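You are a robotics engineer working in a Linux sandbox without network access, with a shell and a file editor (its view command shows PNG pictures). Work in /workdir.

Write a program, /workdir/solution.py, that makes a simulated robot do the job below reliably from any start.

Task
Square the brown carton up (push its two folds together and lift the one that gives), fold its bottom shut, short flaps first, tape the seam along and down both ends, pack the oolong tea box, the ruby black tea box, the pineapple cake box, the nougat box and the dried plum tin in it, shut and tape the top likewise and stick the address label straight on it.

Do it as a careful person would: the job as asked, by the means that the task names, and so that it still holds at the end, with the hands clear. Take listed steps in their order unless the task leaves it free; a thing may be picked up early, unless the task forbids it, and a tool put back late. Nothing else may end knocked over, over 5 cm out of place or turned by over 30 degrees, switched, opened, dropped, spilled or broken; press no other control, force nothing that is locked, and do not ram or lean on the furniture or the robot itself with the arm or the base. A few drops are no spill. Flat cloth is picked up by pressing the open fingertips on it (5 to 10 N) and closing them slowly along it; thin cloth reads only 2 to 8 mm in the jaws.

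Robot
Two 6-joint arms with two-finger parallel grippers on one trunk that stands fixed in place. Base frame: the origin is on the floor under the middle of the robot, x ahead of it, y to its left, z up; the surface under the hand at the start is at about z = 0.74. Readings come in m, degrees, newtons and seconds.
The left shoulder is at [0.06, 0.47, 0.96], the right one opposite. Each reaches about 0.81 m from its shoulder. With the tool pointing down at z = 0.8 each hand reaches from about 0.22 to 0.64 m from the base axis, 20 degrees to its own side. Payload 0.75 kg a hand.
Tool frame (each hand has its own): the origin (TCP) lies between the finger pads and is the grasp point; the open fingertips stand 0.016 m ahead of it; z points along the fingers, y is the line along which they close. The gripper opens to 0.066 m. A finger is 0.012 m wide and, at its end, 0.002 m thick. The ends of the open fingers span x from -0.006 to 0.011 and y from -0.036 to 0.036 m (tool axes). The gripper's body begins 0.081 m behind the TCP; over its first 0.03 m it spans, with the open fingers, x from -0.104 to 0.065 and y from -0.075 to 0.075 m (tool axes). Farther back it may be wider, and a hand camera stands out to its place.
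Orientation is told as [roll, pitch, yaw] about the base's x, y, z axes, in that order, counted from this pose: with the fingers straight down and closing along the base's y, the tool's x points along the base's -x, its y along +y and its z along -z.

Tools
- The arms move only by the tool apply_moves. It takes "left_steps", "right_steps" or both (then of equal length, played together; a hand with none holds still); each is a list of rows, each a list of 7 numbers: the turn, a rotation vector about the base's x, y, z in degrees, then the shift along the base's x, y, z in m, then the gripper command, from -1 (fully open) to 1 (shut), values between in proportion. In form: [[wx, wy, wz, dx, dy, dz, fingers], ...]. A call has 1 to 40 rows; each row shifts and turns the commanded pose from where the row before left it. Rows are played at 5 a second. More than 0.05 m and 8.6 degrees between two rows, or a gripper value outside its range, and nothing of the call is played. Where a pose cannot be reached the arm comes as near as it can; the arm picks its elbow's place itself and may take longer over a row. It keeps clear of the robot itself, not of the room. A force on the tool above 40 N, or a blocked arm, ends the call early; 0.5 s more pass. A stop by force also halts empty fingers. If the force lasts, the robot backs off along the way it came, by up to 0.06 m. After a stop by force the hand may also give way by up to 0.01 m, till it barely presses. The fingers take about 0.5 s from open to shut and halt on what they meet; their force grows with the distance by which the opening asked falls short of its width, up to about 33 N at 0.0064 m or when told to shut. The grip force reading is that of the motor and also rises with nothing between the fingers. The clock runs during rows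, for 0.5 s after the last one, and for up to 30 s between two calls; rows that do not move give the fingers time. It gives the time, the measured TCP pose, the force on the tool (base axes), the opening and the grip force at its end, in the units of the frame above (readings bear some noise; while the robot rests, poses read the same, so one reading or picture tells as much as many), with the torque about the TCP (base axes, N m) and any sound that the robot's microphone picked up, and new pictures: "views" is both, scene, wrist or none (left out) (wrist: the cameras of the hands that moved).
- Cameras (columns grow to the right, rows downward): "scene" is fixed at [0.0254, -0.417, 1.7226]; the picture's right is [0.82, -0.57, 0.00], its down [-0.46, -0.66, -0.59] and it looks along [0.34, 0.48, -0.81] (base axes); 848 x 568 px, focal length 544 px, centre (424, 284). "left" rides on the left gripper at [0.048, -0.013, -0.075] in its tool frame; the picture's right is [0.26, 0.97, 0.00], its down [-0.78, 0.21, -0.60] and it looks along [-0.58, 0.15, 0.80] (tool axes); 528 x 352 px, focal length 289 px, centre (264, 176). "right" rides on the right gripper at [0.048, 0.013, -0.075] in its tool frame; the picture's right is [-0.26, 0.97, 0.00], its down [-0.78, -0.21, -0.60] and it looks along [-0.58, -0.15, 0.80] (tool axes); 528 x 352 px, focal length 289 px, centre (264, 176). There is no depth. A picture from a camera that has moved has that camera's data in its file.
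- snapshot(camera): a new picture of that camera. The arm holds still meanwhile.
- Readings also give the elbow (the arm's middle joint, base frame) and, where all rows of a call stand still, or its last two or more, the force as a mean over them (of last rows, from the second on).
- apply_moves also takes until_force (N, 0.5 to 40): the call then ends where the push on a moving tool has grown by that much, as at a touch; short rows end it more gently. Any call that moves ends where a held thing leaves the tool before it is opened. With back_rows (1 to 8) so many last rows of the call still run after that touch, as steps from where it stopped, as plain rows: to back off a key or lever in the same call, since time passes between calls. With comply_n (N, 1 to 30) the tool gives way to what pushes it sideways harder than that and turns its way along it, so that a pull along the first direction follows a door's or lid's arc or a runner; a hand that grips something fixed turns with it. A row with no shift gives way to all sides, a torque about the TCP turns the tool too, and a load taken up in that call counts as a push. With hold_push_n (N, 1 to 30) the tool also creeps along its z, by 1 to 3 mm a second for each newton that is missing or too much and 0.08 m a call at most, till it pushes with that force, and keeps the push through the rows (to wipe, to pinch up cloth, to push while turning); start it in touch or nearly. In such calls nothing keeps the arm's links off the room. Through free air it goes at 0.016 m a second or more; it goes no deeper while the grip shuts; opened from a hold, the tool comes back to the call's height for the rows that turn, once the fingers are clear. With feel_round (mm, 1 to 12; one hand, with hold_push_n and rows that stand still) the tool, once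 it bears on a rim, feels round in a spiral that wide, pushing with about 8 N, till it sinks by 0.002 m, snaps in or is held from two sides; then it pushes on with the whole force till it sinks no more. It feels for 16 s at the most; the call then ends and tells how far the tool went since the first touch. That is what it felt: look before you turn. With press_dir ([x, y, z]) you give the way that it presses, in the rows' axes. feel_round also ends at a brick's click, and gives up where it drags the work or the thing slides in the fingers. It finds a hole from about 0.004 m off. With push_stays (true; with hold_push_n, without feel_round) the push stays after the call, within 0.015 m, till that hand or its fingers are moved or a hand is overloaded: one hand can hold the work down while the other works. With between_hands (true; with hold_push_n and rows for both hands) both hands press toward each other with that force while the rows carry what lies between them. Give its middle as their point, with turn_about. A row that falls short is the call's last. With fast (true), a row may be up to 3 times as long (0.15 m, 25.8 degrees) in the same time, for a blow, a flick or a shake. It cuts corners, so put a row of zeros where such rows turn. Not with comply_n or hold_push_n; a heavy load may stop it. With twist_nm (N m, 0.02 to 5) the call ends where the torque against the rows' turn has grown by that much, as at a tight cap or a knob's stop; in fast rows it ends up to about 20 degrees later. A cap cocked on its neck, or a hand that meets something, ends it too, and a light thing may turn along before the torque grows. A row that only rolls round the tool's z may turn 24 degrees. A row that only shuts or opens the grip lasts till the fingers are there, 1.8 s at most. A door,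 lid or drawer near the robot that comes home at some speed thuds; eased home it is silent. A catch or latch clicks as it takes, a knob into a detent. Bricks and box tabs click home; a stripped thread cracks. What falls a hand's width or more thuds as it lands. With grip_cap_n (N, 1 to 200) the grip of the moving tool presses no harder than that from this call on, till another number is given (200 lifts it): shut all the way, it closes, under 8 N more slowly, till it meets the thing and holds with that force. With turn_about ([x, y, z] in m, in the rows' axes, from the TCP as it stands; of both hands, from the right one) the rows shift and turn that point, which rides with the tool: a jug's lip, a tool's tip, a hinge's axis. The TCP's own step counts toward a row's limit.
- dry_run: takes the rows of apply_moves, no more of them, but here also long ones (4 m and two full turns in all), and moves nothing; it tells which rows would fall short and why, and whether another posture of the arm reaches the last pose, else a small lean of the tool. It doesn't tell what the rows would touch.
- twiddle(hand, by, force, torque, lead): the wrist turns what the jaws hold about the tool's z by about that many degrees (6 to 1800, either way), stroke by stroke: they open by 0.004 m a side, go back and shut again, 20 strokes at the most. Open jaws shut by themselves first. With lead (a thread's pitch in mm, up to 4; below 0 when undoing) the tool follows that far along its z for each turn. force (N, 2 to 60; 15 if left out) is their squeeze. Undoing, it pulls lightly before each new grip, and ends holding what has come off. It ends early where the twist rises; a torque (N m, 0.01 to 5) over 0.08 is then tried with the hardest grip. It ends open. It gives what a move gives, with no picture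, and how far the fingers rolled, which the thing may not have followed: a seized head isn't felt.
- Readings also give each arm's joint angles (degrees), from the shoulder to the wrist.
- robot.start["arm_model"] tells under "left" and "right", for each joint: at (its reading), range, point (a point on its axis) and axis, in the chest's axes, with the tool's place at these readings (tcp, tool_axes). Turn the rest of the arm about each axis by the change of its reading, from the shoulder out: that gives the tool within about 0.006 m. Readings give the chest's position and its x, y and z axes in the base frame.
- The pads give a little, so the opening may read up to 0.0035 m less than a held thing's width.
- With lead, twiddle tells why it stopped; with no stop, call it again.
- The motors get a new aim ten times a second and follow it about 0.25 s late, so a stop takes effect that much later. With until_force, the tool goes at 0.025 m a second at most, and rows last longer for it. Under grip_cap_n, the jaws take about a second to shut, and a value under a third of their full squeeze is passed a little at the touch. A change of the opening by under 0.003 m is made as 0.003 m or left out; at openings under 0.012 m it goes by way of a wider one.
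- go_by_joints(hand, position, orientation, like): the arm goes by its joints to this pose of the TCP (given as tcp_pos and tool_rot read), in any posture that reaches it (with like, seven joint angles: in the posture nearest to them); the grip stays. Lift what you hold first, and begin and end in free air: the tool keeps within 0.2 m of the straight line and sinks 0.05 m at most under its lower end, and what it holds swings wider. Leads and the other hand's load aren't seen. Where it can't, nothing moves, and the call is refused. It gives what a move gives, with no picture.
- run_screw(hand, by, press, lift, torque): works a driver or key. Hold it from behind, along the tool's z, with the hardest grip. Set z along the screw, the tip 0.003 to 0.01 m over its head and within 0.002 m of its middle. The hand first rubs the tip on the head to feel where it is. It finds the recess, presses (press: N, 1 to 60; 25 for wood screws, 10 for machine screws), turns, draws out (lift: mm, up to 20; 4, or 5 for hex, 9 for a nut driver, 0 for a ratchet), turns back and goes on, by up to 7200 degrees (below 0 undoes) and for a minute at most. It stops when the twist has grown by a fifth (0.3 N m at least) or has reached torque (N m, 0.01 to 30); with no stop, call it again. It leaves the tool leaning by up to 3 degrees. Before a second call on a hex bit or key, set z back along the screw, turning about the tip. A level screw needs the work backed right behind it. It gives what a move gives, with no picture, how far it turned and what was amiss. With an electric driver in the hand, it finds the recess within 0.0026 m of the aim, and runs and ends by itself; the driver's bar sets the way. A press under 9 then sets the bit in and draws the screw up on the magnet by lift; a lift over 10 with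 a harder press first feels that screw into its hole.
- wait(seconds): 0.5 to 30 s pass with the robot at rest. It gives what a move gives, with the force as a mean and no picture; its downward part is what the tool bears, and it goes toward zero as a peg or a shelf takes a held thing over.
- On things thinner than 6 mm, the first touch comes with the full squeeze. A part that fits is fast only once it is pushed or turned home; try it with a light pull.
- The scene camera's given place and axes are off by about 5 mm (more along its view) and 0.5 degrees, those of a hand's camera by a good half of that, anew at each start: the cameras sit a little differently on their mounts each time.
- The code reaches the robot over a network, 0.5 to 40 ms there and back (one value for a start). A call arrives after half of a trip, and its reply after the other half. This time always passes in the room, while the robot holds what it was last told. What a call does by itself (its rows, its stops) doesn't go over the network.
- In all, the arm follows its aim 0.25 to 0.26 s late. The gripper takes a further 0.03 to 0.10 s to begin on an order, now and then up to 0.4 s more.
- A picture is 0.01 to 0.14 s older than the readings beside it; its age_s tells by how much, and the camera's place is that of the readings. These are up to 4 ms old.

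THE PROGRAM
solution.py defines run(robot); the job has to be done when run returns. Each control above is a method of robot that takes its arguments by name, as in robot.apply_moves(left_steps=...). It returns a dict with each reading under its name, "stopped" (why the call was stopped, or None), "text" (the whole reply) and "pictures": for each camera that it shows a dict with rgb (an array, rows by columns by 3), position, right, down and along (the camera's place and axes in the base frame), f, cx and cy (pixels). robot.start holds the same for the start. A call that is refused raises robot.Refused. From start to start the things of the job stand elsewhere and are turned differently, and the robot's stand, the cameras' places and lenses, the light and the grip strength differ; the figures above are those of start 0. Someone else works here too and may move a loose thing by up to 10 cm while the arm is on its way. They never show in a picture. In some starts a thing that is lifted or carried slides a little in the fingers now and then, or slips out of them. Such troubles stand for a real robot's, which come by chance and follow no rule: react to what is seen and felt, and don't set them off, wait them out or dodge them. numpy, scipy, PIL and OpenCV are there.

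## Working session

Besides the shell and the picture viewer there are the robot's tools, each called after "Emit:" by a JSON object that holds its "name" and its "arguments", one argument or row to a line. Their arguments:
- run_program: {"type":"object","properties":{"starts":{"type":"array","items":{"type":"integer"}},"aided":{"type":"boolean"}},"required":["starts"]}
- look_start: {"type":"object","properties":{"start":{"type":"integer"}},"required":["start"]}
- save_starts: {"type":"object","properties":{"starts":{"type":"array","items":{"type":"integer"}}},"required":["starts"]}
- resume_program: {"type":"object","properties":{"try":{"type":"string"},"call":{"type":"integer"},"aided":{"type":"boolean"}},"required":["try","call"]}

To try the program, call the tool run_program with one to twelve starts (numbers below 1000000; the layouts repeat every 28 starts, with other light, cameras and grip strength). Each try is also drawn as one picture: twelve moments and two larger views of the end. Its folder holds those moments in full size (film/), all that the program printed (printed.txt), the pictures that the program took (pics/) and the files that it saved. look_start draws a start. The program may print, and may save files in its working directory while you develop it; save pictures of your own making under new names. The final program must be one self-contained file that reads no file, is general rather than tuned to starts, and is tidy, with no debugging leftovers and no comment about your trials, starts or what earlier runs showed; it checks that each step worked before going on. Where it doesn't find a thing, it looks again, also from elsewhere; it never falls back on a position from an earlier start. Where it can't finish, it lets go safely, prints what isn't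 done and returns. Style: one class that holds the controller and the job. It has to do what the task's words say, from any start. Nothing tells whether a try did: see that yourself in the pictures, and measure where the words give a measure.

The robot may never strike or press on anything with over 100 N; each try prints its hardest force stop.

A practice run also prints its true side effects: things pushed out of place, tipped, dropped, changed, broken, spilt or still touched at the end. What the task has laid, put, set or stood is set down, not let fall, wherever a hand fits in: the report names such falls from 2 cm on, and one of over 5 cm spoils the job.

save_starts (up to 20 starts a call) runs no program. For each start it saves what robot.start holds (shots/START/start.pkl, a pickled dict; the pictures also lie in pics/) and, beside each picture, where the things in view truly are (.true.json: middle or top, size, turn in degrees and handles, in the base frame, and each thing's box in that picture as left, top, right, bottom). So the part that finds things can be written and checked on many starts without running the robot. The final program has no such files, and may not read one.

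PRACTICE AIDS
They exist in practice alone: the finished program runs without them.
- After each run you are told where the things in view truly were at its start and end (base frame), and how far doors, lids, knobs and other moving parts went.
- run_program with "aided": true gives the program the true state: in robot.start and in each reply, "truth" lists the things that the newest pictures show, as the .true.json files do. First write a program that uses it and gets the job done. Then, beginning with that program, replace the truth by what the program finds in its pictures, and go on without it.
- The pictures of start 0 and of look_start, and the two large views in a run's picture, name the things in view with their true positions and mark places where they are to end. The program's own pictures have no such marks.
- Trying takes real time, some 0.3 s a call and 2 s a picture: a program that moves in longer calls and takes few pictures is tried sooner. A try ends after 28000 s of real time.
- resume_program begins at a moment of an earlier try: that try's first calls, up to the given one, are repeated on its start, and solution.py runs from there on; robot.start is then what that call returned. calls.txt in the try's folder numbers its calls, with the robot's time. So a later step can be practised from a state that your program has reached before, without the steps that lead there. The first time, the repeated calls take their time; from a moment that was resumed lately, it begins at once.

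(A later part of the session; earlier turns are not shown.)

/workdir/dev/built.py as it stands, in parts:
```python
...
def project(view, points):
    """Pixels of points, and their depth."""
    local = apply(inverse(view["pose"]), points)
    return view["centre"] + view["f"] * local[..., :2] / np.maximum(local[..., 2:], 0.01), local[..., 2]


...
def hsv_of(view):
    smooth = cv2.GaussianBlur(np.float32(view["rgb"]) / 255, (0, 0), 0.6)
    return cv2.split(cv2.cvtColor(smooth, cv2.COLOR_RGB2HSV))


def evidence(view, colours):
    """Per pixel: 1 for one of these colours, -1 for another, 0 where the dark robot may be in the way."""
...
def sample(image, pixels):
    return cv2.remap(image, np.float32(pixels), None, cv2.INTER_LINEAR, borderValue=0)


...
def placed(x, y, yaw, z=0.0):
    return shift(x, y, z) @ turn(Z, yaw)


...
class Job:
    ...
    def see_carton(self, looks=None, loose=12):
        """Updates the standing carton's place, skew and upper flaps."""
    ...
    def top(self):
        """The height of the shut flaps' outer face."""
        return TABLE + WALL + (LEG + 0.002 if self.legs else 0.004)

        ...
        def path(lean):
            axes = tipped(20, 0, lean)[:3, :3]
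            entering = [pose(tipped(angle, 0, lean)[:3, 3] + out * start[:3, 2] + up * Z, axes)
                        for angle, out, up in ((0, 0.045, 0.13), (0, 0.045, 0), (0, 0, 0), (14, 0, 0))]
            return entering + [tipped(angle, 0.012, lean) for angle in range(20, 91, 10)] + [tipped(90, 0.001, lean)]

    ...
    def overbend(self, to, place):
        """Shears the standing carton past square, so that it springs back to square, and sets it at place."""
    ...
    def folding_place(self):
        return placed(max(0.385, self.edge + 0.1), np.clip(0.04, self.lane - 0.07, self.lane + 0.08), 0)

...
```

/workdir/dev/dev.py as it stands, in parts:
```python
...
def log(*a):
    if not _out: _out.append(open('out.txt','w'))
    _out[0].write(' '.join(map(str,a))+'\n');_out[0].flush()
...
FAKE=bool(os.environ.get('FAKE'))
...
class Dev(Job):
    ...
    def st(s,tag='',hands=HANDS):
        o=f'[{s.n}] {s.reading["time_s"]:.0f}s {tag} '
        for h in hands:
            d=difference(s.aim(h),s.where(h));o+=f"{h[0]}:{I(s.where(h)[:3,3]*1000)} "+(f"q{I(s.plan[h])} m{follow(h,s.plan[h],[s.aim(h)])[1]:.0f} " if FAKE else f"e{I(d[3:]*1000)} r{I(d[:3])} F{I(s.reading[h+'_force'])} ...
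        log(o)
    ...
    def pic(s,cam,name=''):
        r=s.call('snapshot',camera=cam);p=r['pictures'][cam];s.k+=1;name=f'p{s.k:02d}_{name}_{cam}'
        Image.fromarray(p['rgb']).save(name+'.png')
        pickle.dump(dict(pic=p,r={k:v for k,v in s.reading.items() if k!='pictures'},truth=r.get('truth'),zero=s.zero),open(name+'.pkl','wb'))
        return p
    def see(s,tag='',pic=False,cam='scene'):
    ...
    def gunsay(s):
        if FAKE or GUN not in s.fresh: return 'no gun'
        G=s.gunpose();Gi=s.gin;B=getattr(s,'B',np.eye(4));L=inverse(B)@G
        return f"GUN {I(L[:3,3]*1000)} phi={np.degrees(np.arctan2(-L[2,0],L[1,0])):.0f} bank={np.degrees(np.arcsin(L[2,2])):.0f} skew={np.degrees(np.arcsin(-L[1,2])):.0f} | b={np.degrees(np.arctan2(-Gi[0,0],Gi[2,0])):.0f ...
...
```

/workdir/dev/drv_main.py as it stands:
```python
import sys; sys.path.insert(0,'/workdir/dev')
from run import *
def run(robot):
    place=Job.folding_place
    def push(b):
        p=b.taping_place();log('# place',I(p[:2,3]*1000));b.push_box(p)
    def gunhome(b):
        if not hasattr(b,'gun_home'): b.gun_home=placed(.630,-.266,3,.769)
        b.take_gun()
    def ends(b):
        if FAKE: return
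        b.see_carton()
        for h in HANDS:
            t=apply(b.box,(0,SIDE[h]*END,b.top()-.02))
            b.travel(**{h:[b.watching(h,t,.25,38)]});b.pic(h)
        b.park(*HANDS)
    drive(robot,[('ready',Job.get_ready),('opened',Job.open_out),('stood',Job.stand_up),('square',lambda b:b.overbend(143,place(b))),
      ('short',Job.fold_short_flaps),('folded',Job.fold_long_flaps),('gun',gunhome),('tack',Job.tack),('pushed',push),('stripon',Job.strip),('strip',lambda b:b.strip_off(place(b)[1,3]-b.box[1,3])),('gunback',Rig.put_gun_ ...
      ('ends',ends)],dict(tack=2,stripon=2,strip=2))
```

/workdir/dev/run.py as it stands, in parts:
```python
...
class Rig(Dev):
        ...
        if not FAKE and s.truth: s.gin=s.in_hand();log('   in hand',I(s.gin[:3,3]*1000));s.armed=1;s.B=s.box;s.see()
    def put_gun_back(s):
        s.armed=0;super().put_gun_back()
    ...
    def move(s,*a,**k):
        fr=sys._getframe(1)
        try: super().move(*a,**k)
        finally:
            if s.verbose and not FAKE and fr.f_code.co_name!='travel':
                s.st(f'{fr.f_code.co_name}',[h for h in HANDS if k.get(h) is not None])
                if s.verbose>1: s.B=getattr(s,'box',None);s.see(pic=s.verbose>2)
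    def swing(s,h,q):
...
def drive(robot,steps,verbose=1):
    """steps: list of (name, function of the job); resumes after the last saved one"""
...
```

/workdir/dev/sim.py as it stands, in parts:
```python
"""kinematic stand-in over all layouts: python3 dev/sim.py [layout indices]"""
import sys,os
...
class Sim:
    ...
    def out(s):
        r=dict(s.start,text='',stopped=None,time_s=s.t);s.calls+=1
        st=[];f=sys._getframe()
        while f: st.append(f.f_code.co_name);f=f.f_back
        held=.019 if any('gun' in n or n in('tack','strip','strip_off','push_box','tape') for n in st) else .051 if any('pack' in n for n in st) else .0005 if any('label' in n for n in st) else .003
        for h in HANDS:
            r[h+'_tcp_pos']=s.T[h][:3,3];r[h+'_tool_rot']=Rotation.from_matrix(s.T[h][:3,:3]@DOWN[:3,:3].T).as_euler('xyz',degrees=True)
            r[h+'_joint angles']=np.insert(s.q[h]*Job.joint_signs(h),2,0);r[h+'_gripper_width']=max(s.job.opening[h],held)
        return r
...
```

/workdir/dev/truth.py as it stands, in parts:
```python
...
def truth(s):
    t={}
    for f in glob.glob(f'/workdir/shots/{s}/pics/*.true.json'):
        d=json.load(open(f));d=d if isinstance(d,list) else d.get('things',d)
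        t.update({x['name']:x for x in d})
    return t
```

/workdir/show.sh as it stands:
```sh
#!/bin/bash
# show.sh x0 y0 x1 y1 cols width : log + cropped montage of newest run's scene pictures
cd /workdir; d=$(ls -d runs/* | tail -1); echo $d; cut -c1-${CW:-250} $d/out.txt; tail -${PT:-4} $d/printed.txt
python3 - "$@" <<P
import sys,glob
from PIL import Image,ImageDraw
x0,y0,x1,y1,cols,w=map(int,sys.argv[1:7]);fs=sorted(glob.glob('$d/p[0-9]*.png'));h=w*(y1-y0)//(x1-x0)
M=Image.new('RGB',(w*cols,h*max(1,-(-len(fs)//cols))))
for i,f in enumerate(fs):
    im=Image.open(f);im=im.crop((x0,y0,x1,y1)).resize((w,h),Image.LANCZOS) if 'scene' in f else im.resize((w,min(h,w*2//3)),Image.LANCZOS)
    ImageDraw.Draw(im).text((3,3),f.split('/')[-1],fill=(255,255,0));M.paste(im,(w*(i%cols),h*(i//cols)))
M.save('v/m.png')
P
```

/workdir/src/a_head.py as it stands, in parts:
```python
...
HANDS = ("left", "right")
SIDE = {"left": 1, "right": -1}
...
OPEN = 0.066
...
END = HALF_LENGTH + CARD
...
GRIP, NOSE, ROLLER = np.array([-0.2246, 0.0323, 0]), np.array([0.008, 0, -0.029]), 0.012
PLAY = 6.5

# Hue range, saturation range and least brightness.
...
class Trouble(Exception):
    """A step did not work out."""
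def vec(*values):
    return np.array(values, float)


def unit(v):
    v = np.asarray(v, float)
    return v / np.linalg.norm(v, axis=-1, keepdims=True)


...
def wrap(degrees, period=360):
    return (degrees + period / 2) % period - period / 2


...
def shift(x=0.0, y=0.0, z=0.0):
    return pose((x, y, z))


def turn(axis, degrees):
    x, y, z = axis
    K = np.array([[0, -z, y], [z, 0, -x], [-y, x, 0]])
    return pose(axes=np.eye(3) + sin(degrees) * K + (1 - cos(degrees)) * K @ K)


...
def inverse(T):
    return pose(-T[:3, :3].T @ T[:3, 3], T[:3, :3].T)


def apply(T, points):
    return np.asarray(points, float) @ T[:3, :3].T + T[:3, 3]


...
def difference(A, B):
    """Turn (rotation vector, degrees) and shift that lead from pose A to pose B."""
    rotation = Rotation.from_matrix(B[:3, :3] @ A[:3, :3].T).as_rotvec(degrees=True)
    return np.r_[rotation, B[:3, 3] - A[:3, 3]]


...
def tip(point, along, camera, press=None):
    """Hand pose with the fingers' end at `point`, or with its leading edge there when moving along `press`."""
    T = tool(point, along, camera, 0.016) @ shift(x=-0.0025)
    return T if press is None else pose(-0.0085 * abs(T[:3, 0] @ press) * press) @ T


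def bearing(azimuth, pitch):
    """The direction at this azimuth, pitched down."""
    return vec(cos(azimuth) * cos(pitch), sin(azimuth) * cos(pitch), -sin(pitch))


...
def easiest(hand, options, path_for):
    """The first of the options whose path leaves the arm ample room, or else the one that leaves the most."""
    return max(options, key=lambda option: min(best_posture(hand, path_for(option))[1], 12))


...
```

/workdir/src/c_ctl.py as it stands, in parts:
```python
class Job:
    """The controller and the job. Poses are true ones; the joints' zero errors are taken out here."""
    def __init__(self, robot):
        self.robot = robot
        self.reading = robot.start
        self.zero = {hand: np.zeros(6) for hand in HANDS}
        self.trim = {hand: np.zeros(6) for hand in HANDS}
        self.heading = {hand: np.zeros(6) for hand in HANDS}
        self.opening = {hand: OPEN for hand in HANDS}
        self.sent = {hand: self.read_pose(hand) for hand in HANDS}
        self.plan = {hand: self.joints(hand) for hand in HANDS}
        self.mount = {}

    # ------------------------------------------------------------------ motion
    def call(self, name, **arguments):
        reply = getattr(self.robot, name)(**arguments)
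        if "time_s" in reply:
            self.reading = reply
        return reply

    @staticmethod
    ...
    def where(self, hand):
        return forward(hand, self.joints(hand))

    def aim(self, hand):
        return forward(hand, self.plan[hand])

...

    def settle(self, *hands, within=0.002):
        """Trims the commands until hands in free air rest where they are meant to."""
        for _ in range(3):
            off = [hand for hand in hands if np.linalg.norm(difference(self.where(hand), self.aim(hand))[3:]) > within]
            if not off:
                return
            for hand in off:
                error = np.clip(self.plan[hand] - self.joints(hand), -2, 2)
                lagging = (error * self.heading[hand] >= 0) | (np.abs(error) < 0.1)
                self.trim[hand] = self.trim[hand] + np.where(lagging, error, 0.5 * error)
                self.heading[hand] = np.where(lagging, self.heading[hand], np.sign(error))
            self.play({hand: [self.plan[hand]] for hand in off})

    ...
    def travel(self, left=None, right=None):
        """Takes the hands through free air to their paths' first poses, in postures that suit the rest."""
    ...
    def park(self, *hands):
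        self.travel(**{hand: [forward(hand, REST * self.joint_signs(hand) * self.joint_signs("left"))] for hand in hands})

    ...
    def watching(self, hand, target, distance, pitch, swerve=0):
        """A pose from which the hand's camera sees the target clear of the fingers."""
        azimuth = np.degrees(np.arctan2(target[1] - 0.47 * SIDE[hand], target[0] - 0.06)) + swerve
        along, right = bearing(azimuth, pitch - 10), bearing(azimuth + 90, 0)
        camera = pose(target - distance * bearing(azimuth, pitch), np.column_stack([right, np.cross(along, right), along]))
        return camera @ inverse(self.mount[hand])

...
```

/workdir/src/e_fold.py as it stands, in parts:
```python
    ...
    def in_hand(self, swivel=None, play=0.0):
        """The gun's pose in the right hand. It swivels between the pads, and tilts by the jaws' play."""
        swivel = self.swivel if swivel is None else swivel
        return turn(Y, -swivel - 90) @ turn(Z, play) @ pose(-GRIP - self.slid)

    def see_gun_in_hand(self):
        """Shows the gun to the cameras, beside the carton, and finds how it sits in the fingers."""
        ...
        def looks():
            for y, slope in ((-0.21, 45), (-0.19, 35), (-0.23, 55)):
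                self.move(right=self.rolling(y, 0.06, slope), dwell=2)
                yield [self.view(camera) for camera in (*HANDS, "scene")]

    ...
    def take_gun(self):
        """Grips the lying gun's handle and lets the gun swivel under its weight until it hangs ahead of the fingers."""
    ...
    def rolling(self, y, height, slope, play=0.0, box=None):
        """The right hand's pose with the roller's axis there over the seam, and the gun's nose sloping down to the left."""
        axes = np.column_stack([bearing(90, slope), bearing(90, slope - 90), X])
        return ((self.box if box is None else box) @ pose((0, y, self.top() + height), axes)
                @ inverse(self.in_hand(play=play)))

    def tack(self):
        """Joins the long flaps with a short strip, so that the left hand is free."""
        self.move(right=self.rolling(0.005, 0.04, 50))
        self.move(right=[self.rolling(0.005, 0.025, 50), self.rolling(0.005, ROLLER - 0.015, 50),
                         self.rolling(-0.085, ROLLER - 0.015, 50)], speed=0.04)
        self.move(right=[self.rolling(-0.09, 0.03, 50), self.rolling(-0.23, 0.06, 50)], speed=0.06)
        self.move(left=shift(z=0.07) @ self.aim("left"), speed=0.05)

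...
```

View /workdir/v/m.png

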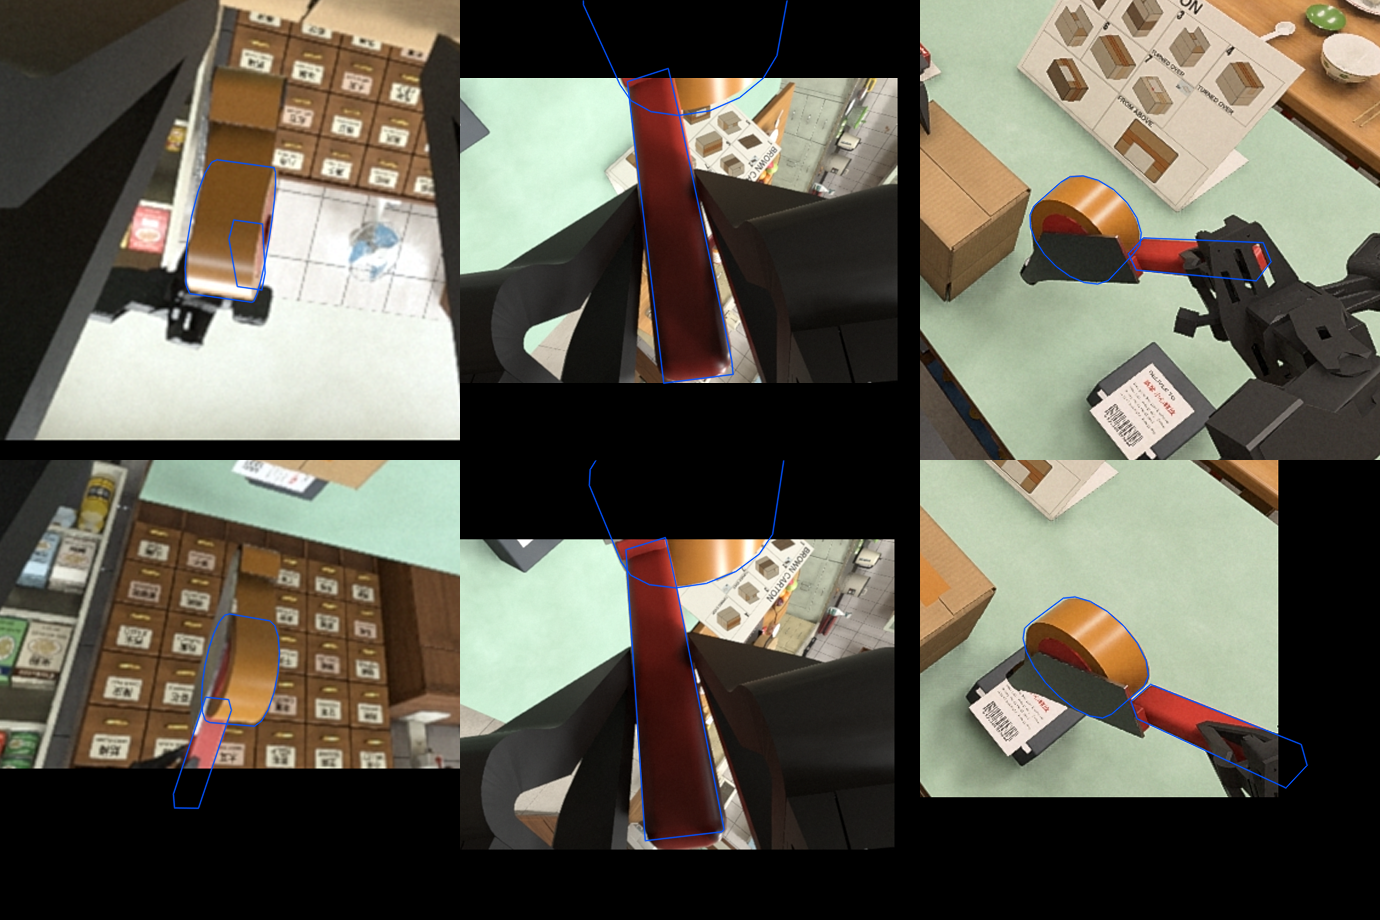

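```bash
cd /workdir && python3 - <<'E'
s=open('src/e_fold.py').read()
a=s.index("    def tack(self):")
s=s[:a]+'''    def roll(self, *stops, speed=0.04):
        """Takes the roller through these stops, and steers it back over the seam at each."""
        for stop in stops:
            self.move(right=self.rolling(*stop, box=self.box @ shift(x=self.steer)), speed=speed, spin=12)
            self.steer -= 0.7 * (inverse(self.box) @ self.where("right") @ self.in_hand())[0, 3] - 0.7 * self.aside
            self.steer = np.clip(self.steer, self.aside - 0.015, self.aside + 0.015)

    def hover(self, *stops):
        """Takes the roller through free air, and lines it up at the last stop."""
        self.steer, self.heard = self.aside, []
        self.move(right=[self.rolling(*stop, box=self.box @ shift(x=self.steer)) for stop in stops])
        self.settle("right", at=self.in_hand()[:3, 3], within=0.003)

    def tack(self):
        """Joins the long flaps with a short strip, so that the left hand is free. The tape rips as it goes down."""
        for self.aside in (0, -0.009, 0.009, -0.017, 0.017):
            self.hover((0, 0.04, 48))
            self.roll((0, ROLLER - PRESS, 48), (-0.03, ROLLER - PRESS, 48), (-0.095, ROLLER - PRESS, 48))
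            self.move(right=[self.rolling(-0.1, 0.035, 48), self.rolling(-0.21, 0.06, 45)], speed=0.06)
            if self.heard.count("rip") > 1:
                self.move(left=shift(z=0.07) @ self.aim("left"), speed=0.05)
                return
        raise Trouble("the tape does not take on the seam")

    def behind(self, gap, height=-0.05, box=None):
        """The left hand's pose with both open fingertips at the carton's left end."""
        return (self.box if box is None else box) @ tip((0, END + gap, self.top() + height), bearing(-90, 35), -Z)

    def push_box(self, place):
        """Pushes the shut carton to the right."""
        self.opening["left"] = OPEN
        self.move([self.behind(0.03, 0.05), self.behind(0.025)], self.rolling(-0.21, 0.06, 45, box=place))
        self.move(left=[self.behind(0.006), self.behind(0.004, box=place)], speed=0.05)
        self.box = place
        self.move(left=[self.behind(0.025), self.behind(0.04, 0.06)])
        self.see_carton(self.looks(vec(*place[:2, 3], self.top() - 0.03), ["left"]), 6)
        self.see_gun_in_hand()

    def steadying(self, height):
        return self.box @ tip((-0.055, 0.06, self.top() + height), bearing(-35, 35), -Z) @ turn(Z, 45) @ shift(y=0.011)

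    def strip(self, place):
        """Rolls tape up the left end and along the seam, brings the carton to place, rolls down the right end and cuts."""
        wall, deck = END + ROLLER - PRESS, ROLLER - PRESS
        self.opening["left"] = 0.02
        self.travel(left=[self.steadying(0.05), self.steadying(0)])
        self.move(left=self.steadying(-0.009), speed=0.03)
        self.hover((0, 0.06, 45), (END + 0.035, 0.05, 45), (END + 0.035, 0, 50), (END + 0.033, -0.042, 72))
        self.roll((wall, -0.042, 79), (wall, -0.005, 72), (END - 0.004, 0.004, 60), (END - 0.02, deck, 48), speed=0.02)
        self.roll((0.04, deck, 45), (-0.02, deck, 40), (-0.08, deck, 30))
        self.roll((-END - 0.02, deck, 27), speed=0.02)
        self.opening["left"] = OPEN
        self.move(left=[self.steadying(0.05), self.behind(0.04, 0.05), self.behind(0.025)])
        self.move(left=self.behind(0.006), speed=0.04)
        self.roll((0.003 - wall, deck - 0.003, 27), (-wall - 0.003, -0.014, 27, -PLAY), speed=0.02)
        self.box = place
        self.move(self.behind(0.006), self.rolling(-wall - 0.003, -0.014, 27, -PLAY, place @ shift(x=self.steer)), speed=0.05)
        self.roll((-wall - 0.003, -0.03, 27, -PLAY), (-wall - 0.003, -0.05, 27, -PLAY), speed=0.02)
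        self.roll((-wall - 0.003, -0.05, 58, -PLAY), (-END - 0.03, -0.045, 45, -PLAY))
        self.move([self.behind(0.025), self.behind(0.04, 0.06)],
                  [self.rolling(-END - 0.05, -0.03, 40), self.rolling(-0.21, 0.06, 45)], speed=0.08)

    def taped(self, views):
        """The shares of the left end's first 36 mm, of the seam, and of the right end's on which the views show tape."""
        down, along = np.arange(0.006, 0.037, 0.005), np.linspace(-0.104, 0.104, 27)
        shares = []
        for normal, line in ((Y, END * Y - down[:, None] * Z), (Z, along[:, None] * Y), (-Y, -END * Y - down[:, None] * Z)):
            points = apply(self.box @ shift(z=self.top()), line[:, None] + vec(-0.012, 0.012, -0.045, 0.045)[:, None] * X)
            seen = np.zeros(len(line), bool)
            for view in views:
                if unit(view["pose"][:3, 3] - points[0, 0]) @ self.box[:3, :3] @ normal > 0.15:
                    depth = sample(hsv_of(view)[1] * (evidence(view, ["amber"]) > 0), project(view, points)[0])
                    seen |= (depth[:, :2].min(1) - depth[:, 2:].max(1) > 0.08) & (depth[:, 2:].max(1) > 0.2)
            shares.append(seen.mean())
        return shares

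    def taping_place(self):
        def box(y):
            return placed(self.edge + 0.1, y, 0)

        return box(easiest("right", np.arange(-0.04, -0.17, -0.01),
                           lambda y: [self.rolling(END, -0.042, 79, 0, box(y)), self.rolling(END + 0.035, 0.05, 45, 0, box(y))]))

    def tape(self):
        home = self.folding_place()
        self.take_gun()
        self.tack()
        for aside in (0, -0.008, 0.008):
            self.aside = self.aside / 2 + aside
            self.push_box(self.taping_place())
            self.strip(home)
            views = next(self.looks(apply(self.box, (0, 0.05, self.top())), ["left"], 0.36))
            self.see_carton(iter([views]), 6)
            if min(self.taped(views)) > 0.8:
                return self.put_gun_back()
        raise Trouble("the tape does not cover the seam and both ends")
'''
open('src/e_fold.py','w').write(s)
s=open('src/a_head.py').read()
s=s.replace("PLAY = 6.5\n","# How far it can tilt between the jaws (degrees), and how deep the roller is aimed into the card.\nPLAY, PRESS = 6.5, 0.01\n")
open('src/a_head.py','w').write(s)
s=open('src/c_ctl.py').read()
s=s.replace("        self.mount = {}\n","        self.mount, self.heard = {}, []\n")
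s=s.replace("""            self.reading = reply
""","""            self.reading = reply
            self.heard += re.findall(r"\\w+", "".join(re.findall(r"heard:(.*)", reply["text"])))
""")
s=s.replace("def settle(self, *hands, within=0.002):","def settle(self, *hands, at=(0, 0, 0), within=0.002):")
s=s.replace("""until hands in free air rest where they are meant to.""","""until this point of hands in free air rests where it is meant to.""")
s=s.replace("np.linalg.norm(difference(self.where(hand), self.aim(hand))[3:]) > within","np.linalg.norm(apply(self.where(hand), at) - apply(self.aim(hand), at)) > within")
open('src/c_ctl.py','w').write(s)
s=open('dev/run.py').read()
s=s.replace("    def put_gun_back(s):","""    def taped(s,views):
        if FAKE: return [1,1,1]
        r=super().taped(views);log('   taped',np.round(r,2));s.nt=getattr(s,'nt',0)+1
        pickle.dump(dict(views=views,box=s.box,legs=s.legs),open(f'taped{s.nt}.pkl','wb'));return r
    def put_gun_back(s):""")
s=s.replace("s.B=getattr(s,'box',None);s.see(pic=s.verbose>2)","s.B=getattr(s,'box',None);s.see(pic=s.verbose>2)")
open('dev/run.py','w').write(s)
s=open('dev/dev.py').read()
s=s.replace("B=getattr(s,'B',np.eye(4));L=inverse(B)@G","""B=getattr(s,'B',np.eye(4));t=s.truth['brown carton']
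        if abs(t.get('tilt',90)-90)<5: B=turn(Z,wrap(t['yaw']+90,180));B=shift(*(vec(*t['centre'])+.0768*B[:3,0]*(1 if getattr(s,'legs',1) else -1))[:2],0)@B
        L=inverse(B)@G""")
open('dev/dev.py','w').write(s)
s=open('dev/sim.py').read()
s=s.replace("r=dict(s.start,text='',","r=dict(s.start,text='heard: rip',")
open('dev/sim.py','w').write(s)
E
./build.sh
cat > solution.py <<'E'
import sys; sys.path.insert(0,'/workdir/dev')
from run import *
def run(robot):
    place=Job.folding_place
    def tape(b):
        if not hasattr(b,'gun_home'): b.gun_home=placed(.630,-.266,3,.769)
        b.tape()
    def ends(b):
        if FAKE: return
        for h in HANDS:
            t=apply(b.box,(0,SIDE[h]*END,b.top()-.02))
            b.travel(**{h:[b.watching(h,t,.25,38)]});b.pic(h)
        b.park(*HANDS)
    drive(robot,[('ready',Job.get_ready),('opened',Job.open_out),('stood',Job.stand_up),('square',lambda b:b.overbend(143,place(b))),
      ('short',Job.fold_short_flaps),('folded',Job.fold_long_flaps),('taped',tape),('ends',ends)],dict(taped=2))
E
python3 dev/sim.py
```

```text
0 (0.47, 0.155, 0) 328s 125 calls {} [] 0 swings 
1 (0.42, 0.205, 0) 333s 129 calls {} [] 0 swings 
2 (0.47, 0.205, 1) 331s 125 calls {} [] 0 swings 
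3 (0.52, 0.155, 0) 332s 126 calls {} [] 2 swings 
4 (0.52, 0.155, 1) 333s 126 calls {} [] 2 swings 
5 (0.42, 0.055, 1) 326s 125 calls {} [] 0 swings 
6 (0.47, 0.005, 0) 326s 125 calls {} [] 0 swings 
7 (0.47, 0.005, 1) 326s 125 calls {} [] 0 swings 
8 (0.42, 0.105, 0) 327s 125 calls {} [] 0 swings 
```

Emit:
{"name": "resume_program", "arguments": {
  "try": "070_start0",
  "call": 157,
  "aided": true
}}

```text
start 0: the program ran to its end; ended at 504 s after 233 calls; force stops 0; side effects: parcel gun is still touched; picture: runs/078_start0/film.png
truly, at the start (base frame, m): brown carton middle [0.47, 0.155, 0.742], turned -90.0 degrees; oolong tea box middle [0.555, 0.452, 0.766], turned -92.0 degrees; brown carton inside top [0.425, 0.155, 0.818], turned -90.0 degrees; ruby black tea box middle [0.551, 0.358, 0.766], turned -92.0 degrees; pineapple cake box middle [0.442, 0.456, 0.764], turned -92.0 degrees; nougat box middle [0.438, 0.362, 0.764], turned -92.0 degrees; dried plum tin middle [0.343, 0.413, 0.766], turned -92.0 degrees; address label middle [0.419, -0.387, 0.815], turned -91.0 degrees; label feeder middle [0.445, -0.388, 0.777], turned -91.0 degrees; white parts board middle [0.455, 0.409, 0.743], turned -92.0 degrees; brown carton left bottom flap middle [0.385, 0.19, 0.748], turned to 0.0 degrees (shut 90.0, open 0.0); brown carton front bottom flap middle [0.381, 0.155, 0.742], turned to 0.0 degrees (shut 90.0, open 0.0); brown carton left wall middle [0.47, 0.19, 0.748], turned to 2.0 degrees (shut 90.0, open 0.0); red tape gun middle [0.492, -0.218, 0.769], turned 3.0 degrees; brown carton left top flap middle [0.555, 0.19, 0.748], turned to 0.0 degrees (shut 90.0, open 0.0); brown carton front top flap middle [0.559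, 0.155, 0.742], turned to 0.0 degrees (shut 90.0, open 0.0)
truly, at the end (base frame, m): brown carton middle [0.297, 0.049, 0.866], turned -92.0 degrees; oolong tea box middle [0.555, 0.452, 0.766], turned -92.0 degrees; brown carton inside top [0.374, 0.046, 0.911], turned -92.0 degrees; ruby black tea box middle [0.551, 0.358, 0.766], turned -92.0 degrees; pineapple cake box middle [0.442, 0.456, 0.764], turned -92.0 degrees; nougat box middle [0.438, 0.362, 0.764], turned -92.0 degrees; dried plum tin middle [0.343, 0.413, 0.766], turned -92.0 degrees; address label middle [0.419, -0.387, 0.815], turned -91.0 degrees; red tape gun middle [0.387, -0.234, 1.103], turned 89.0 degrees; brown carton left bottom flap middle [0.377, 0.121, 0.913], turned to 89.7 degrees (shut 90.0, open 0.0); brown carton front bottom flap middle [0.335, 0.047, 0.917], turned to 89.9 degrees (shut 90.0, open 0.0); brown carton left wall middle [0.378, 0.159, 0.866], turned to 91.0 degrees (shut 90.0, open 0.0); brown carton back bottom flap middle [0.412, 0.047, 0.917], turned to 89.7 degrees (shut 90.0, open 0.0); brown carton right bottom flap middle [0.37, -0.026, 0.913], turned to 89.7 degrees (shut 90.0, open 0.0); brown carton back wall middle [0.451, 0.046, 0.866], turned to 89.0 degrees (shut 90.0, open 0.0); brown carton left top flap middle [0.378, 0.159, 0.782], turned to 0.0 degrees (shut 90.0, open 0.0)
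truly, parts that move: brown carton left bottom flap turns from 90 (shut) to 0 (open) degrees: 0 at the start, 0 to 90 on the way, 89.7 at the end; brown carton front bottom flap turns from 90 (shut) to 0 (open) degrees: 0 at the start, 0 to 90.3 on the way, 89.9 at the end; brown carton left wall turns from 90 (shut) to 0 (open) degrees: 2 at the start, 2 to 91.2 on the way, 91 at the end; brown carton left top flap turns from 90 (shut) to 0 (open) degrees: 0 at the start, 0 to 0 on the way, 0 at the end; brown carton front top flap turns from 90 (shut) to 0 (open) degrees: 0 at the start, 0 to 1.4 on the way, 1.1 at the end; brown carton back bottom flap turns from 90 (shut) to 0 (open) degrees: 90.3 at the start, 89.7 to 90.3 on the way, 89.7 at the end; brown carton back wall turns from 90 (shut) to 0 (open) degrees: 88.8 at the start, 88.8 to 89 on the way, 89 at the end; brown carton right bottom flap turns from 90 (shut) to 0 (open) degrees: 90 at the start, 89.7 to 90 on the way, 89.7 at the end
```

```bash
cd /workdir && CW=170 ./show.sh 200 100 700 450 2 700 | grep -v "^\[.*roll r"
```

```text
runs/078_start0
   fit1 red n2 (409,-243,2) q0.58 sd(1,0,0)
       carton(310,16,866,-86,90) Kbf=90 fbf=90 lbf=90 rbf=90 
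[163] 226s take_gun r:(405,-241,827) e(-3,2,-2) r(0,0,0) F(1,1,2) w66 
   fit2 red n2 (415,-243,3) q0.44 sd(1,0,0)
[168] 229s take_gun r:(413,-243,769) e(-1,0,0) r(0,0,0) F(-5,-3,2) w66 
[171] 234s take_gun r:(548,-238,946) e(0,-2,-7) r(-1,1,0) F(-5,-3,-4) w22 
[173] 236s take_gun r:(550,-238,1062) e(2,-1,-11) r(-1,1,0) F(1,0,-7) w22 
[175] 238s take_gun r:(551,-237,1060) e(3,0,-12) r(-2,1,-1) F(5,4,-3) w22 
[177] 241s looks r:(401,-343,1169) e(4,0,-5) r(-1,1,0) F(2,2,-4) w22 
   fit3 red n3 (-24,0,-6,-11) q0.43 sd(0,0,1,0)
   in hand (85,-32,214)
       GUN (16,-227,975) phi=47 bank=3 skew=2 | b=-25 p=-1.1 in(88,-35,220)
[183] 245s take_gun r:(550,-239,1065) e(2,-2,-8) r(-1,1,-1) F(-3,-4,-5) w22 
       GUN (277,-309,870) phi=93 bank=31 skew=-2 | b=-29 p=-0.2 in(101,-30,213)
[185] 249s looks r:(402,-336,1162) e(5,-3,-2) r(-1,0,0) F(1,1,-6) w22 
       GUN (-21,-218,968) phi=47 bank=-4 skew=-4 | b=-31 p=-0.7 in(110,-34,210)
   fit4 red n3 (-32,-2,-7,-16) q0.45 sd(0,0,1,0)
       GUN (-21,-218,968) phi=47 bank=-4 skew=-4 | b=-31 p=-0.7 in(110,-34,210)
   in hand (109,-32,205)
       GUN (-21,-219,968) phi=47 bank=-4 skew=-4 | b=-31 p=-1.2 in(109,-36,209)
[191] 252s hover r:(383,-111,1147) e(4,3,-5) r(-2,0,0) F(-4,-4,-7) w22 
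       GUN (2,-10,939) phi=53 bank=1 skew=1 | b=-32 p=-2.7 in(115,-41,208)
  [195] !! heard: rip
       GUN (1,13,929) phi=45 bank=0 skew=2 | b=-32 p=0.7 in(119,-28,208)
       GUN (-5,-19,930) phi=45 bank=1 skew=1 | b=-32 p=1.4 in(118,-26,210)
       GUN (-2,-84,930) phi=45 bank=1 skew=2 | b=-32 p=1.1 in(117,-26,210)
  [201] !! heard: snap, rip, snap
[201] 262s tack r:(391,-336,1172) e(-1,-2,7) r(1,-2,0) F(0,1,-7) w22 
       GUN (2,-212,978) phi=46 bank=2 skew=1 | b=-32 p=-1.3 in(116,-37,209)
[203] 265s tack l:(387,93,990) e(-2,-4,0) r(0,0,-1) F(0,1,-4) w41 
       GUN (3,-214,979) phi=46 bank=3 skew=0 | b=-32 p=-1.9 in(115,-39,210)
[205] 267s push_box 
       GUN (-38,-319,976) phi=47 bank=3 skew=4 | b=-32 p=-2.1 in(115,-40,210)
[207] 271s push_box l:(359,34,878) e(-3,-6,-1) r(0,0,-1) F(-4,4,2) w66 
       carton(316,-92,866,-91,90) GUN (-19,-205,976) phi=46 bank=3 skew=-1 | b=-32 p=-1.8 in(115,-38,210)
[209] 272s push_box l:(362,74,991) e(0,-1,1) r(0,0,-1) F(0,0,-3) w66 
       GUN (-19,-205,976) phi=46 bank=3 skew=-1 | b=-32 p=-1.8 in(115,-38,211)
   fit5 card n2 (395,-98,-1,91,90,90,95,90) q0.66 sd(0,1,0,1,6,3,6,6)
       GUN (-19,-204,977) phi=46 bank=3 skew=-1 | b=-32 p=-1.3 in(115,-37,211)
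[215] 279s looks r:(370,-450,1172) e(0,-2,7) r(0,-3,-1) F(-2,0,-7) w22 
       GUN (10,-215,977) phi=47 bank=3 skew=1 | b=-32 p=-1.7 in(115,-38,210)
   fit6 red n3 (-34,-2,-11,-17) q0.37 sd(0,0,0,0)
       GUN (10,-215,977) phi=47 bank=3 skew=1 | b=-32 p=-1.7 in(115,-38,210)
   in hand (119,-32,204)
       GUN (10,-215,977) phi=47 bank=3 skew=1 | b=-32 p=-1.7 in(115,-38,210)
[222] 285s strip l:(341,-33,939) e(1,-7,12) r(-1,-1,-1) F(-1,1,9) w20 
       carton(318,-92,866,-91,90) GUN (9,-215,978) phi=47 bank=3 skew=1 | b=-32 p=-1.5 in(115,-38,211)
[224] 290s hover r:(379,7,1108) e(-1,0,-3) r(0,1,1) F(-3,-8,-8) w22 
       GUN (-1,137,871) phi=74 bank=2 skew=-1 | b=-32 p=-1.9 in(116,-38,207)
       GUN (-3,126,877) phi=77 bank=2 skew=0 | b=-32 p=1.3 in(119,-25,208)
       GUN (0,124,912) phi=71 bank=2 skew=0 | b=-32 p=1.0 in(118,-27,208)
       GUN (7,116,926) phi=59 bank=2 skew=1 | b=-32 p=0.8 in(119,-27,209)
       GUN (7,97,930) phi=46 bank=2 skew=2 | b=-33 p=1.1 in(121,-26,209)
       GUN (9,43,930) phi=44 bank=3 skew=2 | b=-32 p=1.0 in(118,-27,211)
       GUN (6,-15,931) phi=38 bank=3 skew=2 | b=-32 p=1.3 in(117,-26,211)
       GUN (7,-81,931) phi=29 bank=3 skew=2 | b=-33 p=0.8 in(119,-28,211)
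       GUN (4,-143,915) phi=30 bank=3 skew=3 | b=-32 p=-1.8 in(118,-39,211)
[243] 320s strip l:(396,48,877) e(-2,-5,-3) r(0,0,-1) F(1,0,2) w66 
       carton(316,-96,866,-91,90) GUN (5,-140,915) phi=30 bank=3 skew=2 | b=-33 p=-1.9 in(119,-40,210)
[245] 321s strip l:(396,30,878) e(-2,-3,-2) r(0,0,-1) F(-4,4,2) w66 
       GUN (5,-140,915) phi=30 bank=3 skew=2 | b=-33 p=-1.9 in(119,-40,210)
       carton(315,-92,866,-93,90) GUN (12,-126,905) phi=32 bank=3 skew=0 | b=-33 p=-3.5 in(119,-46,209)
       GUN (16,-126,903) phi=29 bank=3 skew=2 | b=-32 p=-6.5 in(114,-58,209)
[251] 327s strip 
       carton(305,47,867,-92,90) GUN (16,-127,901) phi=29 bank=2 skew=2 | b=-32 p=-6.9 in(115,-59,207)
       GUN (13,-125,888) phi=28 bank=2 skew=2 | b=-32 p=-6.2 in(116,-56,208)
       carton(305,49,866,-92,90) GUN (15,-126,869) phi=28 bank=2 skew=2 | b=-32 p=-6.3 in(115,-57,208)
       carton(301,50,867,-92,90) GUN (13,-131,866) phi=59 bank=3 skew=1 | b=-31 p=-6.5 in(115,-57,207)
       GUN (14,-146,873) phi=45 bank=2 skew=1 | b=-32 p=-6.0 in(115,-55,208)
[261] 340s strip 
       GUN (28,-237,964) phi=52 bank=3 skew=1 | b=-32 p=-6.2 in(114,-56,209)
   fit7 card n2 (382,42,-2,90,91,89,95,90) q0.58 sd(0,0,0,1,5,6,6,6)
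       GUN (30,-238,966) phi=52 bank=3 skew=1 | b=-32 p=-6.1 in(114,-56,209)
   taped [0.   0.26 0.  ]
[267] 349s push_box 
       GUN (9,-356,968) phi=51 bank=3 skew=1 | b=-32 p=-6.0 in(113,-56,209)
[269] 352s push_box l:(360,46,879) e(-2,-3,0) r(0,1,-1) F(-4,4,2) w66 
       carton(297,-78,866,-92,90) GUN (8,-229,969) phi=51 bank=3 skew=1 | b=-32 p=-6.0 in(113,-56,209)
[271] 354s push_box l:(362,82,990) e(0,-3,1) r(0,1,-1) F(0,0,-3) w66 
       GUN (8,-229,969) phi=51 bank=3 skew=1 | b=-32 p=-6.0 in(114,-56,209)
   fit8 card n2 (377,-85,-2,90,91,89,96,90) q0.68 sd(0,1,0,1,6,6,6,6)
       GUN (8,-231,969) phi=52 bank=3 skew=1 | b=-32 p=-6.5 in(114,-58,208)
[277] 360s looks r:(344,-442,1173) e(-3,-3,5) r(-1,-2,0) F(3,-2,-1) w23 
       GUN (15,-237,966) phi=52 bank=3 skew=3 | b=-31 p=-6.2 in(112,-56,209)
   fit9 red n3 (-32,-4,-10,-15) q0.35 sd(0,0,0,0)
       GUN (15,-237,966) phi=52 bank=3 skew=3 | b=-31 p=-6.2 in(112,-56,209)
   in hand (113,-32,206)
       GUN (15,-235,966) phi=51 bank=3 skew=3 | b=-31 p=-5.7 in(113,-55,210)
[284] 366s strip l:(325,-19,939) e(3,-7,12) r(-1,-1,-1) F(0,2,10) w20 
       carton(299,-79,866,-92,90) GUN (12,-236,965) phi=52 bank=3 skew=3 | b=-32 p=-6.2 in(113,-57,209)
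[286] 371s hover r:(356,19,1111) e(-1,-1,2) r(0,0,1) F(-2,-8,-9) w22 
       GUN (-14,125,870) phi=77 bank=0 skew=1 | b=-32 p=-4.5 in(120,-49,205)
       GUN (-15,126,872) phi=77 bank=-0 skew=-2 | b=-32 p=0.4 in(121,-29,210)
       GUN (-16,127,904) phi=71 bank=-1 skew=-0 | b=-33 p=0.9 in(122,-27,209)
       GUN (-12,122,922) phi=59 bank=-1 skew=-0 | b=-33 p=0.6 in(124,-28,209)
  [295] !! heard: rip
       GUN (-6,106,930) phi=46 bank=-0 skew=0 | b=-33 p=1.3 in(124,-26,210)
       GUN (-6,52,930) phi=43 bank=1 skew=1 | b=-32 p=1.6 in(120,-25,213)
  [299] !! heard: snap
       GUN (-5,-9,930) phi=38 bank=1 skew=1 | b=-32 p=1.1 in(119,-26,213)
       GUN (-6,-72,931) phi=29 bank=2 skew=1 | b=-32 p=0.9 in(119,-28,214)
       GUN (-6,-139,912) phi=31 bank=2 skew=1 | b=-32 p=-2.6 in(118,-42,212)
[305] 400s strip l:(380,63,879) e(-2,-2,-1) r(0,0,-2) F(1,-1,1) w66 
       carton(295,-84,866,-92,90) GUN (-4,-134,913) phi=30 bank=2 skew=1 | b=-32 p=-2.2 in(119,-41,213)
[307] 401s strip l:(380,44,880) e(-1,-2,0) r(0,1,-1) F(-4,3,1) w66 
       GUN (-3,-134,914) phi=30 bank=2 skew=1 | b=-32 p=-2.0 in(119,-40,214)
       carton(294,-77,866,-94,90) GUN (2,-125,901) phi=33 bank=2 skew=-1 | b=-33 p=-4.3 in(118,-49,212)
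  [311] !! heard: rip
       carton(295,-76,868,-94,90) GUN (6,-125,901) phi=29 bank=2 skew=-0 | b=-32 p=-6.3 in(116,-57,211)
[313] 408s strip 
       carton(303,48,868,-92,90) GUN (4,-126,899) phi=29 bank=1 skew=0 | b=-32 p=-6.7 in(118,-59,209)
       carton(305,49,866,-92,90) GUN (4,-126,881) phi=29 bank=1 skew=1 | b=-32 p=-6.6 in(117,-59,210)
  [317] !! heard: rip
       GUN (-1,-126,863) phi=29 bank=1 skew=1 | b=-32 p=-6.8 in(117,-59,210)
  [319] !! heard: snap
       carton(303,50,866,-92,90) GUN (-2,-132,863) phi=60 bank=2 skew=-2 | b=-32 p=-6.7 in(117,-58,208)
       carton(300,48,866,-92,90) GUN (-5,-142,872) phi=45 bank=0 skew=-0 | b=-32 p=-6.2 in(117,-56,210)
[323] 420s strip 
       GUN (23,-232,962) phi=51 bank=1 skew=-1 | b=-32 p=-5.7 in(116,-55,211)
   fit10 card n2 (381,43,-3,87,90,89,96,92) q0.62 sd(0,1,0,1,4,6,6,2)
       GUN (23,-235,963) phi=52 bank=1 skew=-0 | b=-32 p=-6.5 in(115,-58,210)
   taped [0.   0.37 0.86]
[329] 428s push_box 
       GUN (7,-366,965) phi=52 bank=2 skew=-1 | b=-32 p=-6.7 in(115,-58,211)
[331] 432s push_box l:(362,36,880) e(0,-4,1) r(-1,1,-1) F(-3,4,1) w66 
       carton(295,-88,866,-92,90) GUN (9,-227,967) phi=51 bank=2 skew=-1 | b=-32 p=-5.9 in(114,-56,212)
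[333] 433s push_box l:(362,73,989) e(1,-2,-1) r(0,1,-1) F(-1,0,-3) w66 
       GUN (9,-228,966) phi=51 bank=2 skew=-1 | b=-32 p=-6.3 in(114,-57,212)
   fit11 card n2 (374,-93,-2,88,89,89,96,93) q0.61 sd(0,1,0,1,4,6,6,3)
       GUN (9,-226,968) phi=51 bank=2 skew=-1 | b=-32 p=-5.9 in(114,-56,212)
[339] 440s looks r:(346,-450,1173) e(1,-5,6) r(0,-1,-1) F(4,-2,-1) w23 
       GUN (11,-232,963) phi=52 bank=1 skew=3 | b=-32 p=-6.3 in(114,-57,211)
   fit12 red n3 (-33,-5,-13,-15) q0.38 sd(0,0,0,0)
       GUN (11,-232,963) phi=52 bank=1 skew=3 | b=-32 p=-6.3 in(114,-57,211)
   in hand (115,-32,208)
       GUN (10,-233,963) phi=52 bank=1 skew=2 | b=-32 p=-6.3 in(115,-57,210)
[346] 446s strip l:(321,-26,940) e(0,-6,12) r(-1,-1,-1) F(0,2,8) w19 
       GUN (9,-233,962) phi=52 bank=1 skew=3 | b=-32 p=-6.2 in(115,-57,211)
[348] 451s hover r:(367,12,1113) e(0,1,1) r(0,0,0) F(-4,-9,-8) w22 
       GUN (0,134,868) phi=76 bank=-0 skew=-1 | b=-33 p=-3.9 in(124,-46,209)
       GUN (-7,126,870) phi=78 bank=-1 skew=-1 | b=-34 p=-0.3 in(127,-32,211)
       GUN (-4,126,903) phi=71 bank=-1 skew=-1 | b=-34 p=0.3 in(127,-30,212)
       GUN (-2,124,918) phi=59 bank=-1 skew=-0 | b=-33 p=0.2 in(127,-30,212)
  [356] !! heard: rip
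       GUN (4,112,930) phi=45 bank=0 skew=-0 | b=-34 p=1.4 in(128,-25,214)
  [358] !! heard: rip
       GUN (5,56,930) phi=43 bank=1 skew=-0 | b=-34 p=1.2 in(127,-26,215)
       GUN (0,-9,929) phi=39 bank=1 skew=-1 | b=-34 p=0.7 in(127,-28,214)
  [362] !! heard: snap
       GUN (3,-70,930) phi=29 bank=1 skew=0 | b=-34 p=0.9 in(127,-28,216)
       GUN (-2,-136,913) phi=30 bank=1 skew=0 | b=-34 p=-2.3 in(127,-41,213)
[366] 479s strip l:(379,55,881) e(-1,-2,1) r(0,0,-2) F(1,0,3) w66 
       carton(294,-95,866,-92,90) GUN (-1,-130,913) phi=30 bank=1 skew=-0 | b=-34 p=-2.0 in(128,-40,214)
[368] 480s strip l:(378,35,880) e(-1,-3,0) r(0,0,-2) F(-4,3,1) w66 
       GUN (-1,-130,913) phi=30 bank=1 skew=-0 | b=-34 p=-2.2 in(127,-41,214)
       carton(292,-86,866,-94,90) GUN (13,-125,898) phi=33 bank=1 skew=-1 | b=-33 p=-4.9 in(124,-52,213)
       carton(293,-84,868,-94,90) GUN (14,-125,898) phi=29 bank=1 skew=0 | b=-33 p=-6.4 in(122,-58,213)
[374] 487s strip 
       carton(303,48,870,-92,90) GUN (16,-122,902) phi=28 bank=1 skew=0 | b=-33 p=-5.9 in(123,-57,213)
  [376] !! heard: rip
       carton(301,50,866,-92,90) GUN (14,-125,882) phi=29 bank=1 skew=-0 | b=-33 p=-6.3 in(123,-58,212)
  [378] !! heard: rip
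       GUN (13,-125,862) phi=29 bank=1 skew=-0 | b=-33 p=-6.7 in(123,-59,212)
  [380] !! heard: snap
       carton(298,51,866,-92,90) GUN (11,-133,863) phi=60 bank=1 skew=-1 | b=-33 p=-7.2 in(123,-60,210)
       carton(297,49,866,-92,90) GUN (9,-141,869) phi=45 bank=0 skew=-1 | b=-33 p=-6.3 in(123,-58,212)
[384] 499s strip 
       GUN (22,-231,960) phi=52 bank=-0 skew=-1 | b=-33 p=-6.3 in(123,-57,212)
   fit13 card n2 (377,45,-3,88,87,88,96,93) q0.59 sd(1,1,0,1,2,6,6,6)
       GUN (22,-233,959) phi=52 bank=0 skew=-1 | b=-33 p=-6.7 in(123,-58,211)
   taped [0.   0.48 0.71]
FAILED taped Trouble('the tape does not cover the seam and both ends') line [1119]
       GUN (22,-232,961) phi=52 bank=0 skew=-1 | b=-33 p=-6.2 in(123,-57,211)
```

View /workdir/v/m.png

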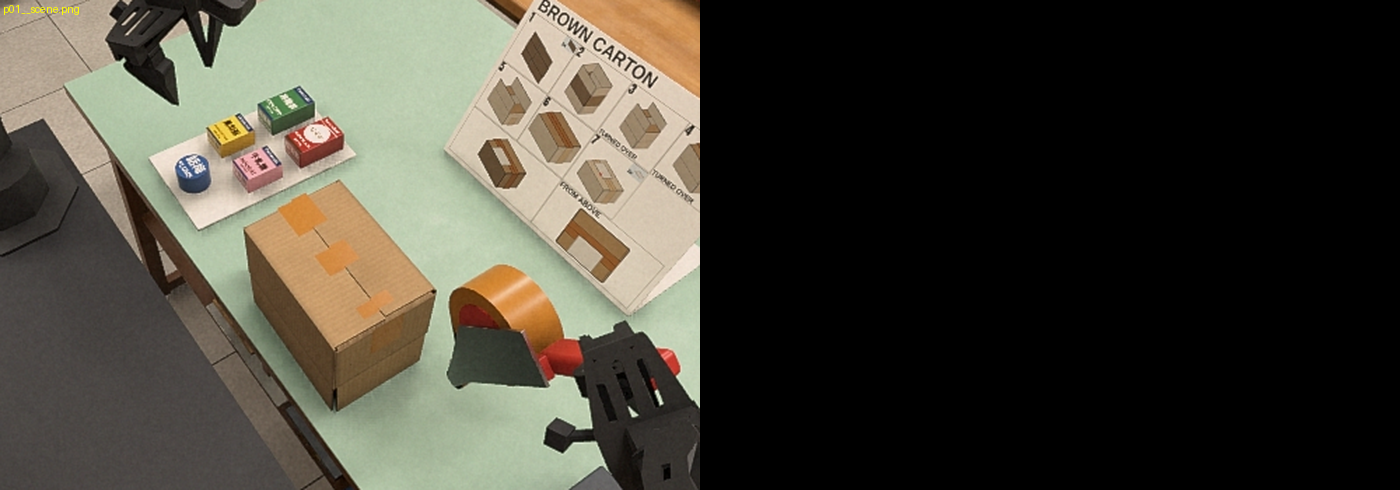

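```bash
cd /workdir && grep "roll r" runs/078_start0/out.txt | head -22 | cut -c1-120; cp solution.py dev/drv_main.py && cat > solution.py <<'E'
import sys; sys.path.insert(0,'/workdir/dev')
from run import *
def run(robot):
    def gunhome(b):
        if not hasattr(b,'gun_home'): b.gun_home=placed(.630,-.266,3,.769)
        b.take_gun()
    def exp(b):
        def true(n):
            b.st(f'rips {b.heard} ',['right']);b.see()
        for x,slope,deep in ((0,45,28),(0,45,10),(0,45,14),(0,45,18),(0,45,22),(0,30,14),(0,30,20),(0,30,26),(6,45,26),(10,45,26),(14,45,26),(-6,45,26),(-10,45,26),(-14,45,26),(-18,45,26)):
            log('## x',x,'slope',slope,'deep',deep);b.aside=x/1000
            b.hover((0,.04,slope))
            b.roll((0,ROLLER-deep/1000,slope),(-.03,ROLLER-deep/1000,slope),(-.1,ROLLER-deep/1000,slope));true(0)
            b.move(right=[b.rolling(-.09,.035,slope),b.rolling(-.2,.06,45)])
    drive(robot,[('ready',0),('opened',0),('stood',0),('square',0),('short',0),('folded',0),('gun',gunhome),('exp',exp)],0)
E
```

```text
[195] 255s roll r:(382,-114,1120) e(3,0,6) r(2,0,-1) F(2,2,6) w22 
[197] 257s roll r:(376,-145,1122) e(-1,-1,7) r(2,0,-1) F(4,5,0) w22 
[199] 259s roll r:(380,-211,1121) e(-1,-2,7) r(2,-1,-1) F(4,3,0) w22 
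[227] 292s roll r:(375,9,1116) e(-4,4,2) r(1,0,1) F(-4,-7,-9) w22 
[229] 295s roll r:(378,-18,1147) e(-5,6,-1) r(0,1,0) F(2,10,-2) w22 
[231] 299s roll r:(382,-76,1146) e(-2,2,3) r(1,0,0) F(3,8,0) w22 
[233] 303s roll r:(379,-140,1125) e(-1,-2,7) r(1,0,-1) F(3,4,0) w22 
[235] 305s roll r:(375,-203,1118) e(1,-1,8) r(0,-1,-1) F(3,3,0) w22 
[237] 308s roll r:(369,-276,1104) e(-1,1,7) r(1,-1,-1) F(3,3,0) w22 
[239] 311s roll r:(368,-369,1074) e(1,-3,8) r(0,-1,-1) F(0,1,0) w22 
[241] 314s roll r:(362,-429,1063) e(-1,-2,6) r(-1,-2,-1) F(-3,3,-5) w22 
[247] 322s roll r:(365,-410,1058) e(1,-5,5) r(-2,-2,-1) F(3,-5,-4) w22 
[249] 324s roll r:(363,-418,1046) e(1,-7,5) r(-2,-2,-1) F(0,-2,-2) w23 
[253] 329s roll r:(360,-278,1028) e(2,-4,4) r(-2,-2,-1) F(0,-3,0) w23 
[255] 330s roll r:(360,-278,1009) e(2,-4,5) r(-1,-2,-1) F(0,-3,-2) w23 
[257] 335s roll r:(359,-180,1088) e(1,-4,2) r(-2,-1,0) F(-2,-6,-8) w23 
[259] 337s roll r:(361,-248,1066) e(0,-1,2) r(-1,-1,0) F(4,3,-3) w23 
[289] 373s roll r:(355,22,1115) e(-2,4,2) r(1,0,0) F(-3,-6,-9) w22 
[291] 376s roll r:(356,-4,1142) e(-3,7,-4) r(0,1,0) F(3,12,1) w22 
[293] 379s roll r:(358,-59,1145) e(-1,5,3) r(1,0,-1) F(3,7,0) w22 
[295] 383s roll r:(356,-122,1126) e(1,2,10) r(1,0,-1) F(2,4,1) w22 
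[297] 386s roll r:(348,-186,1118) e(1,1,9) r(1,0,-1) F(2,3,1) w22 
```

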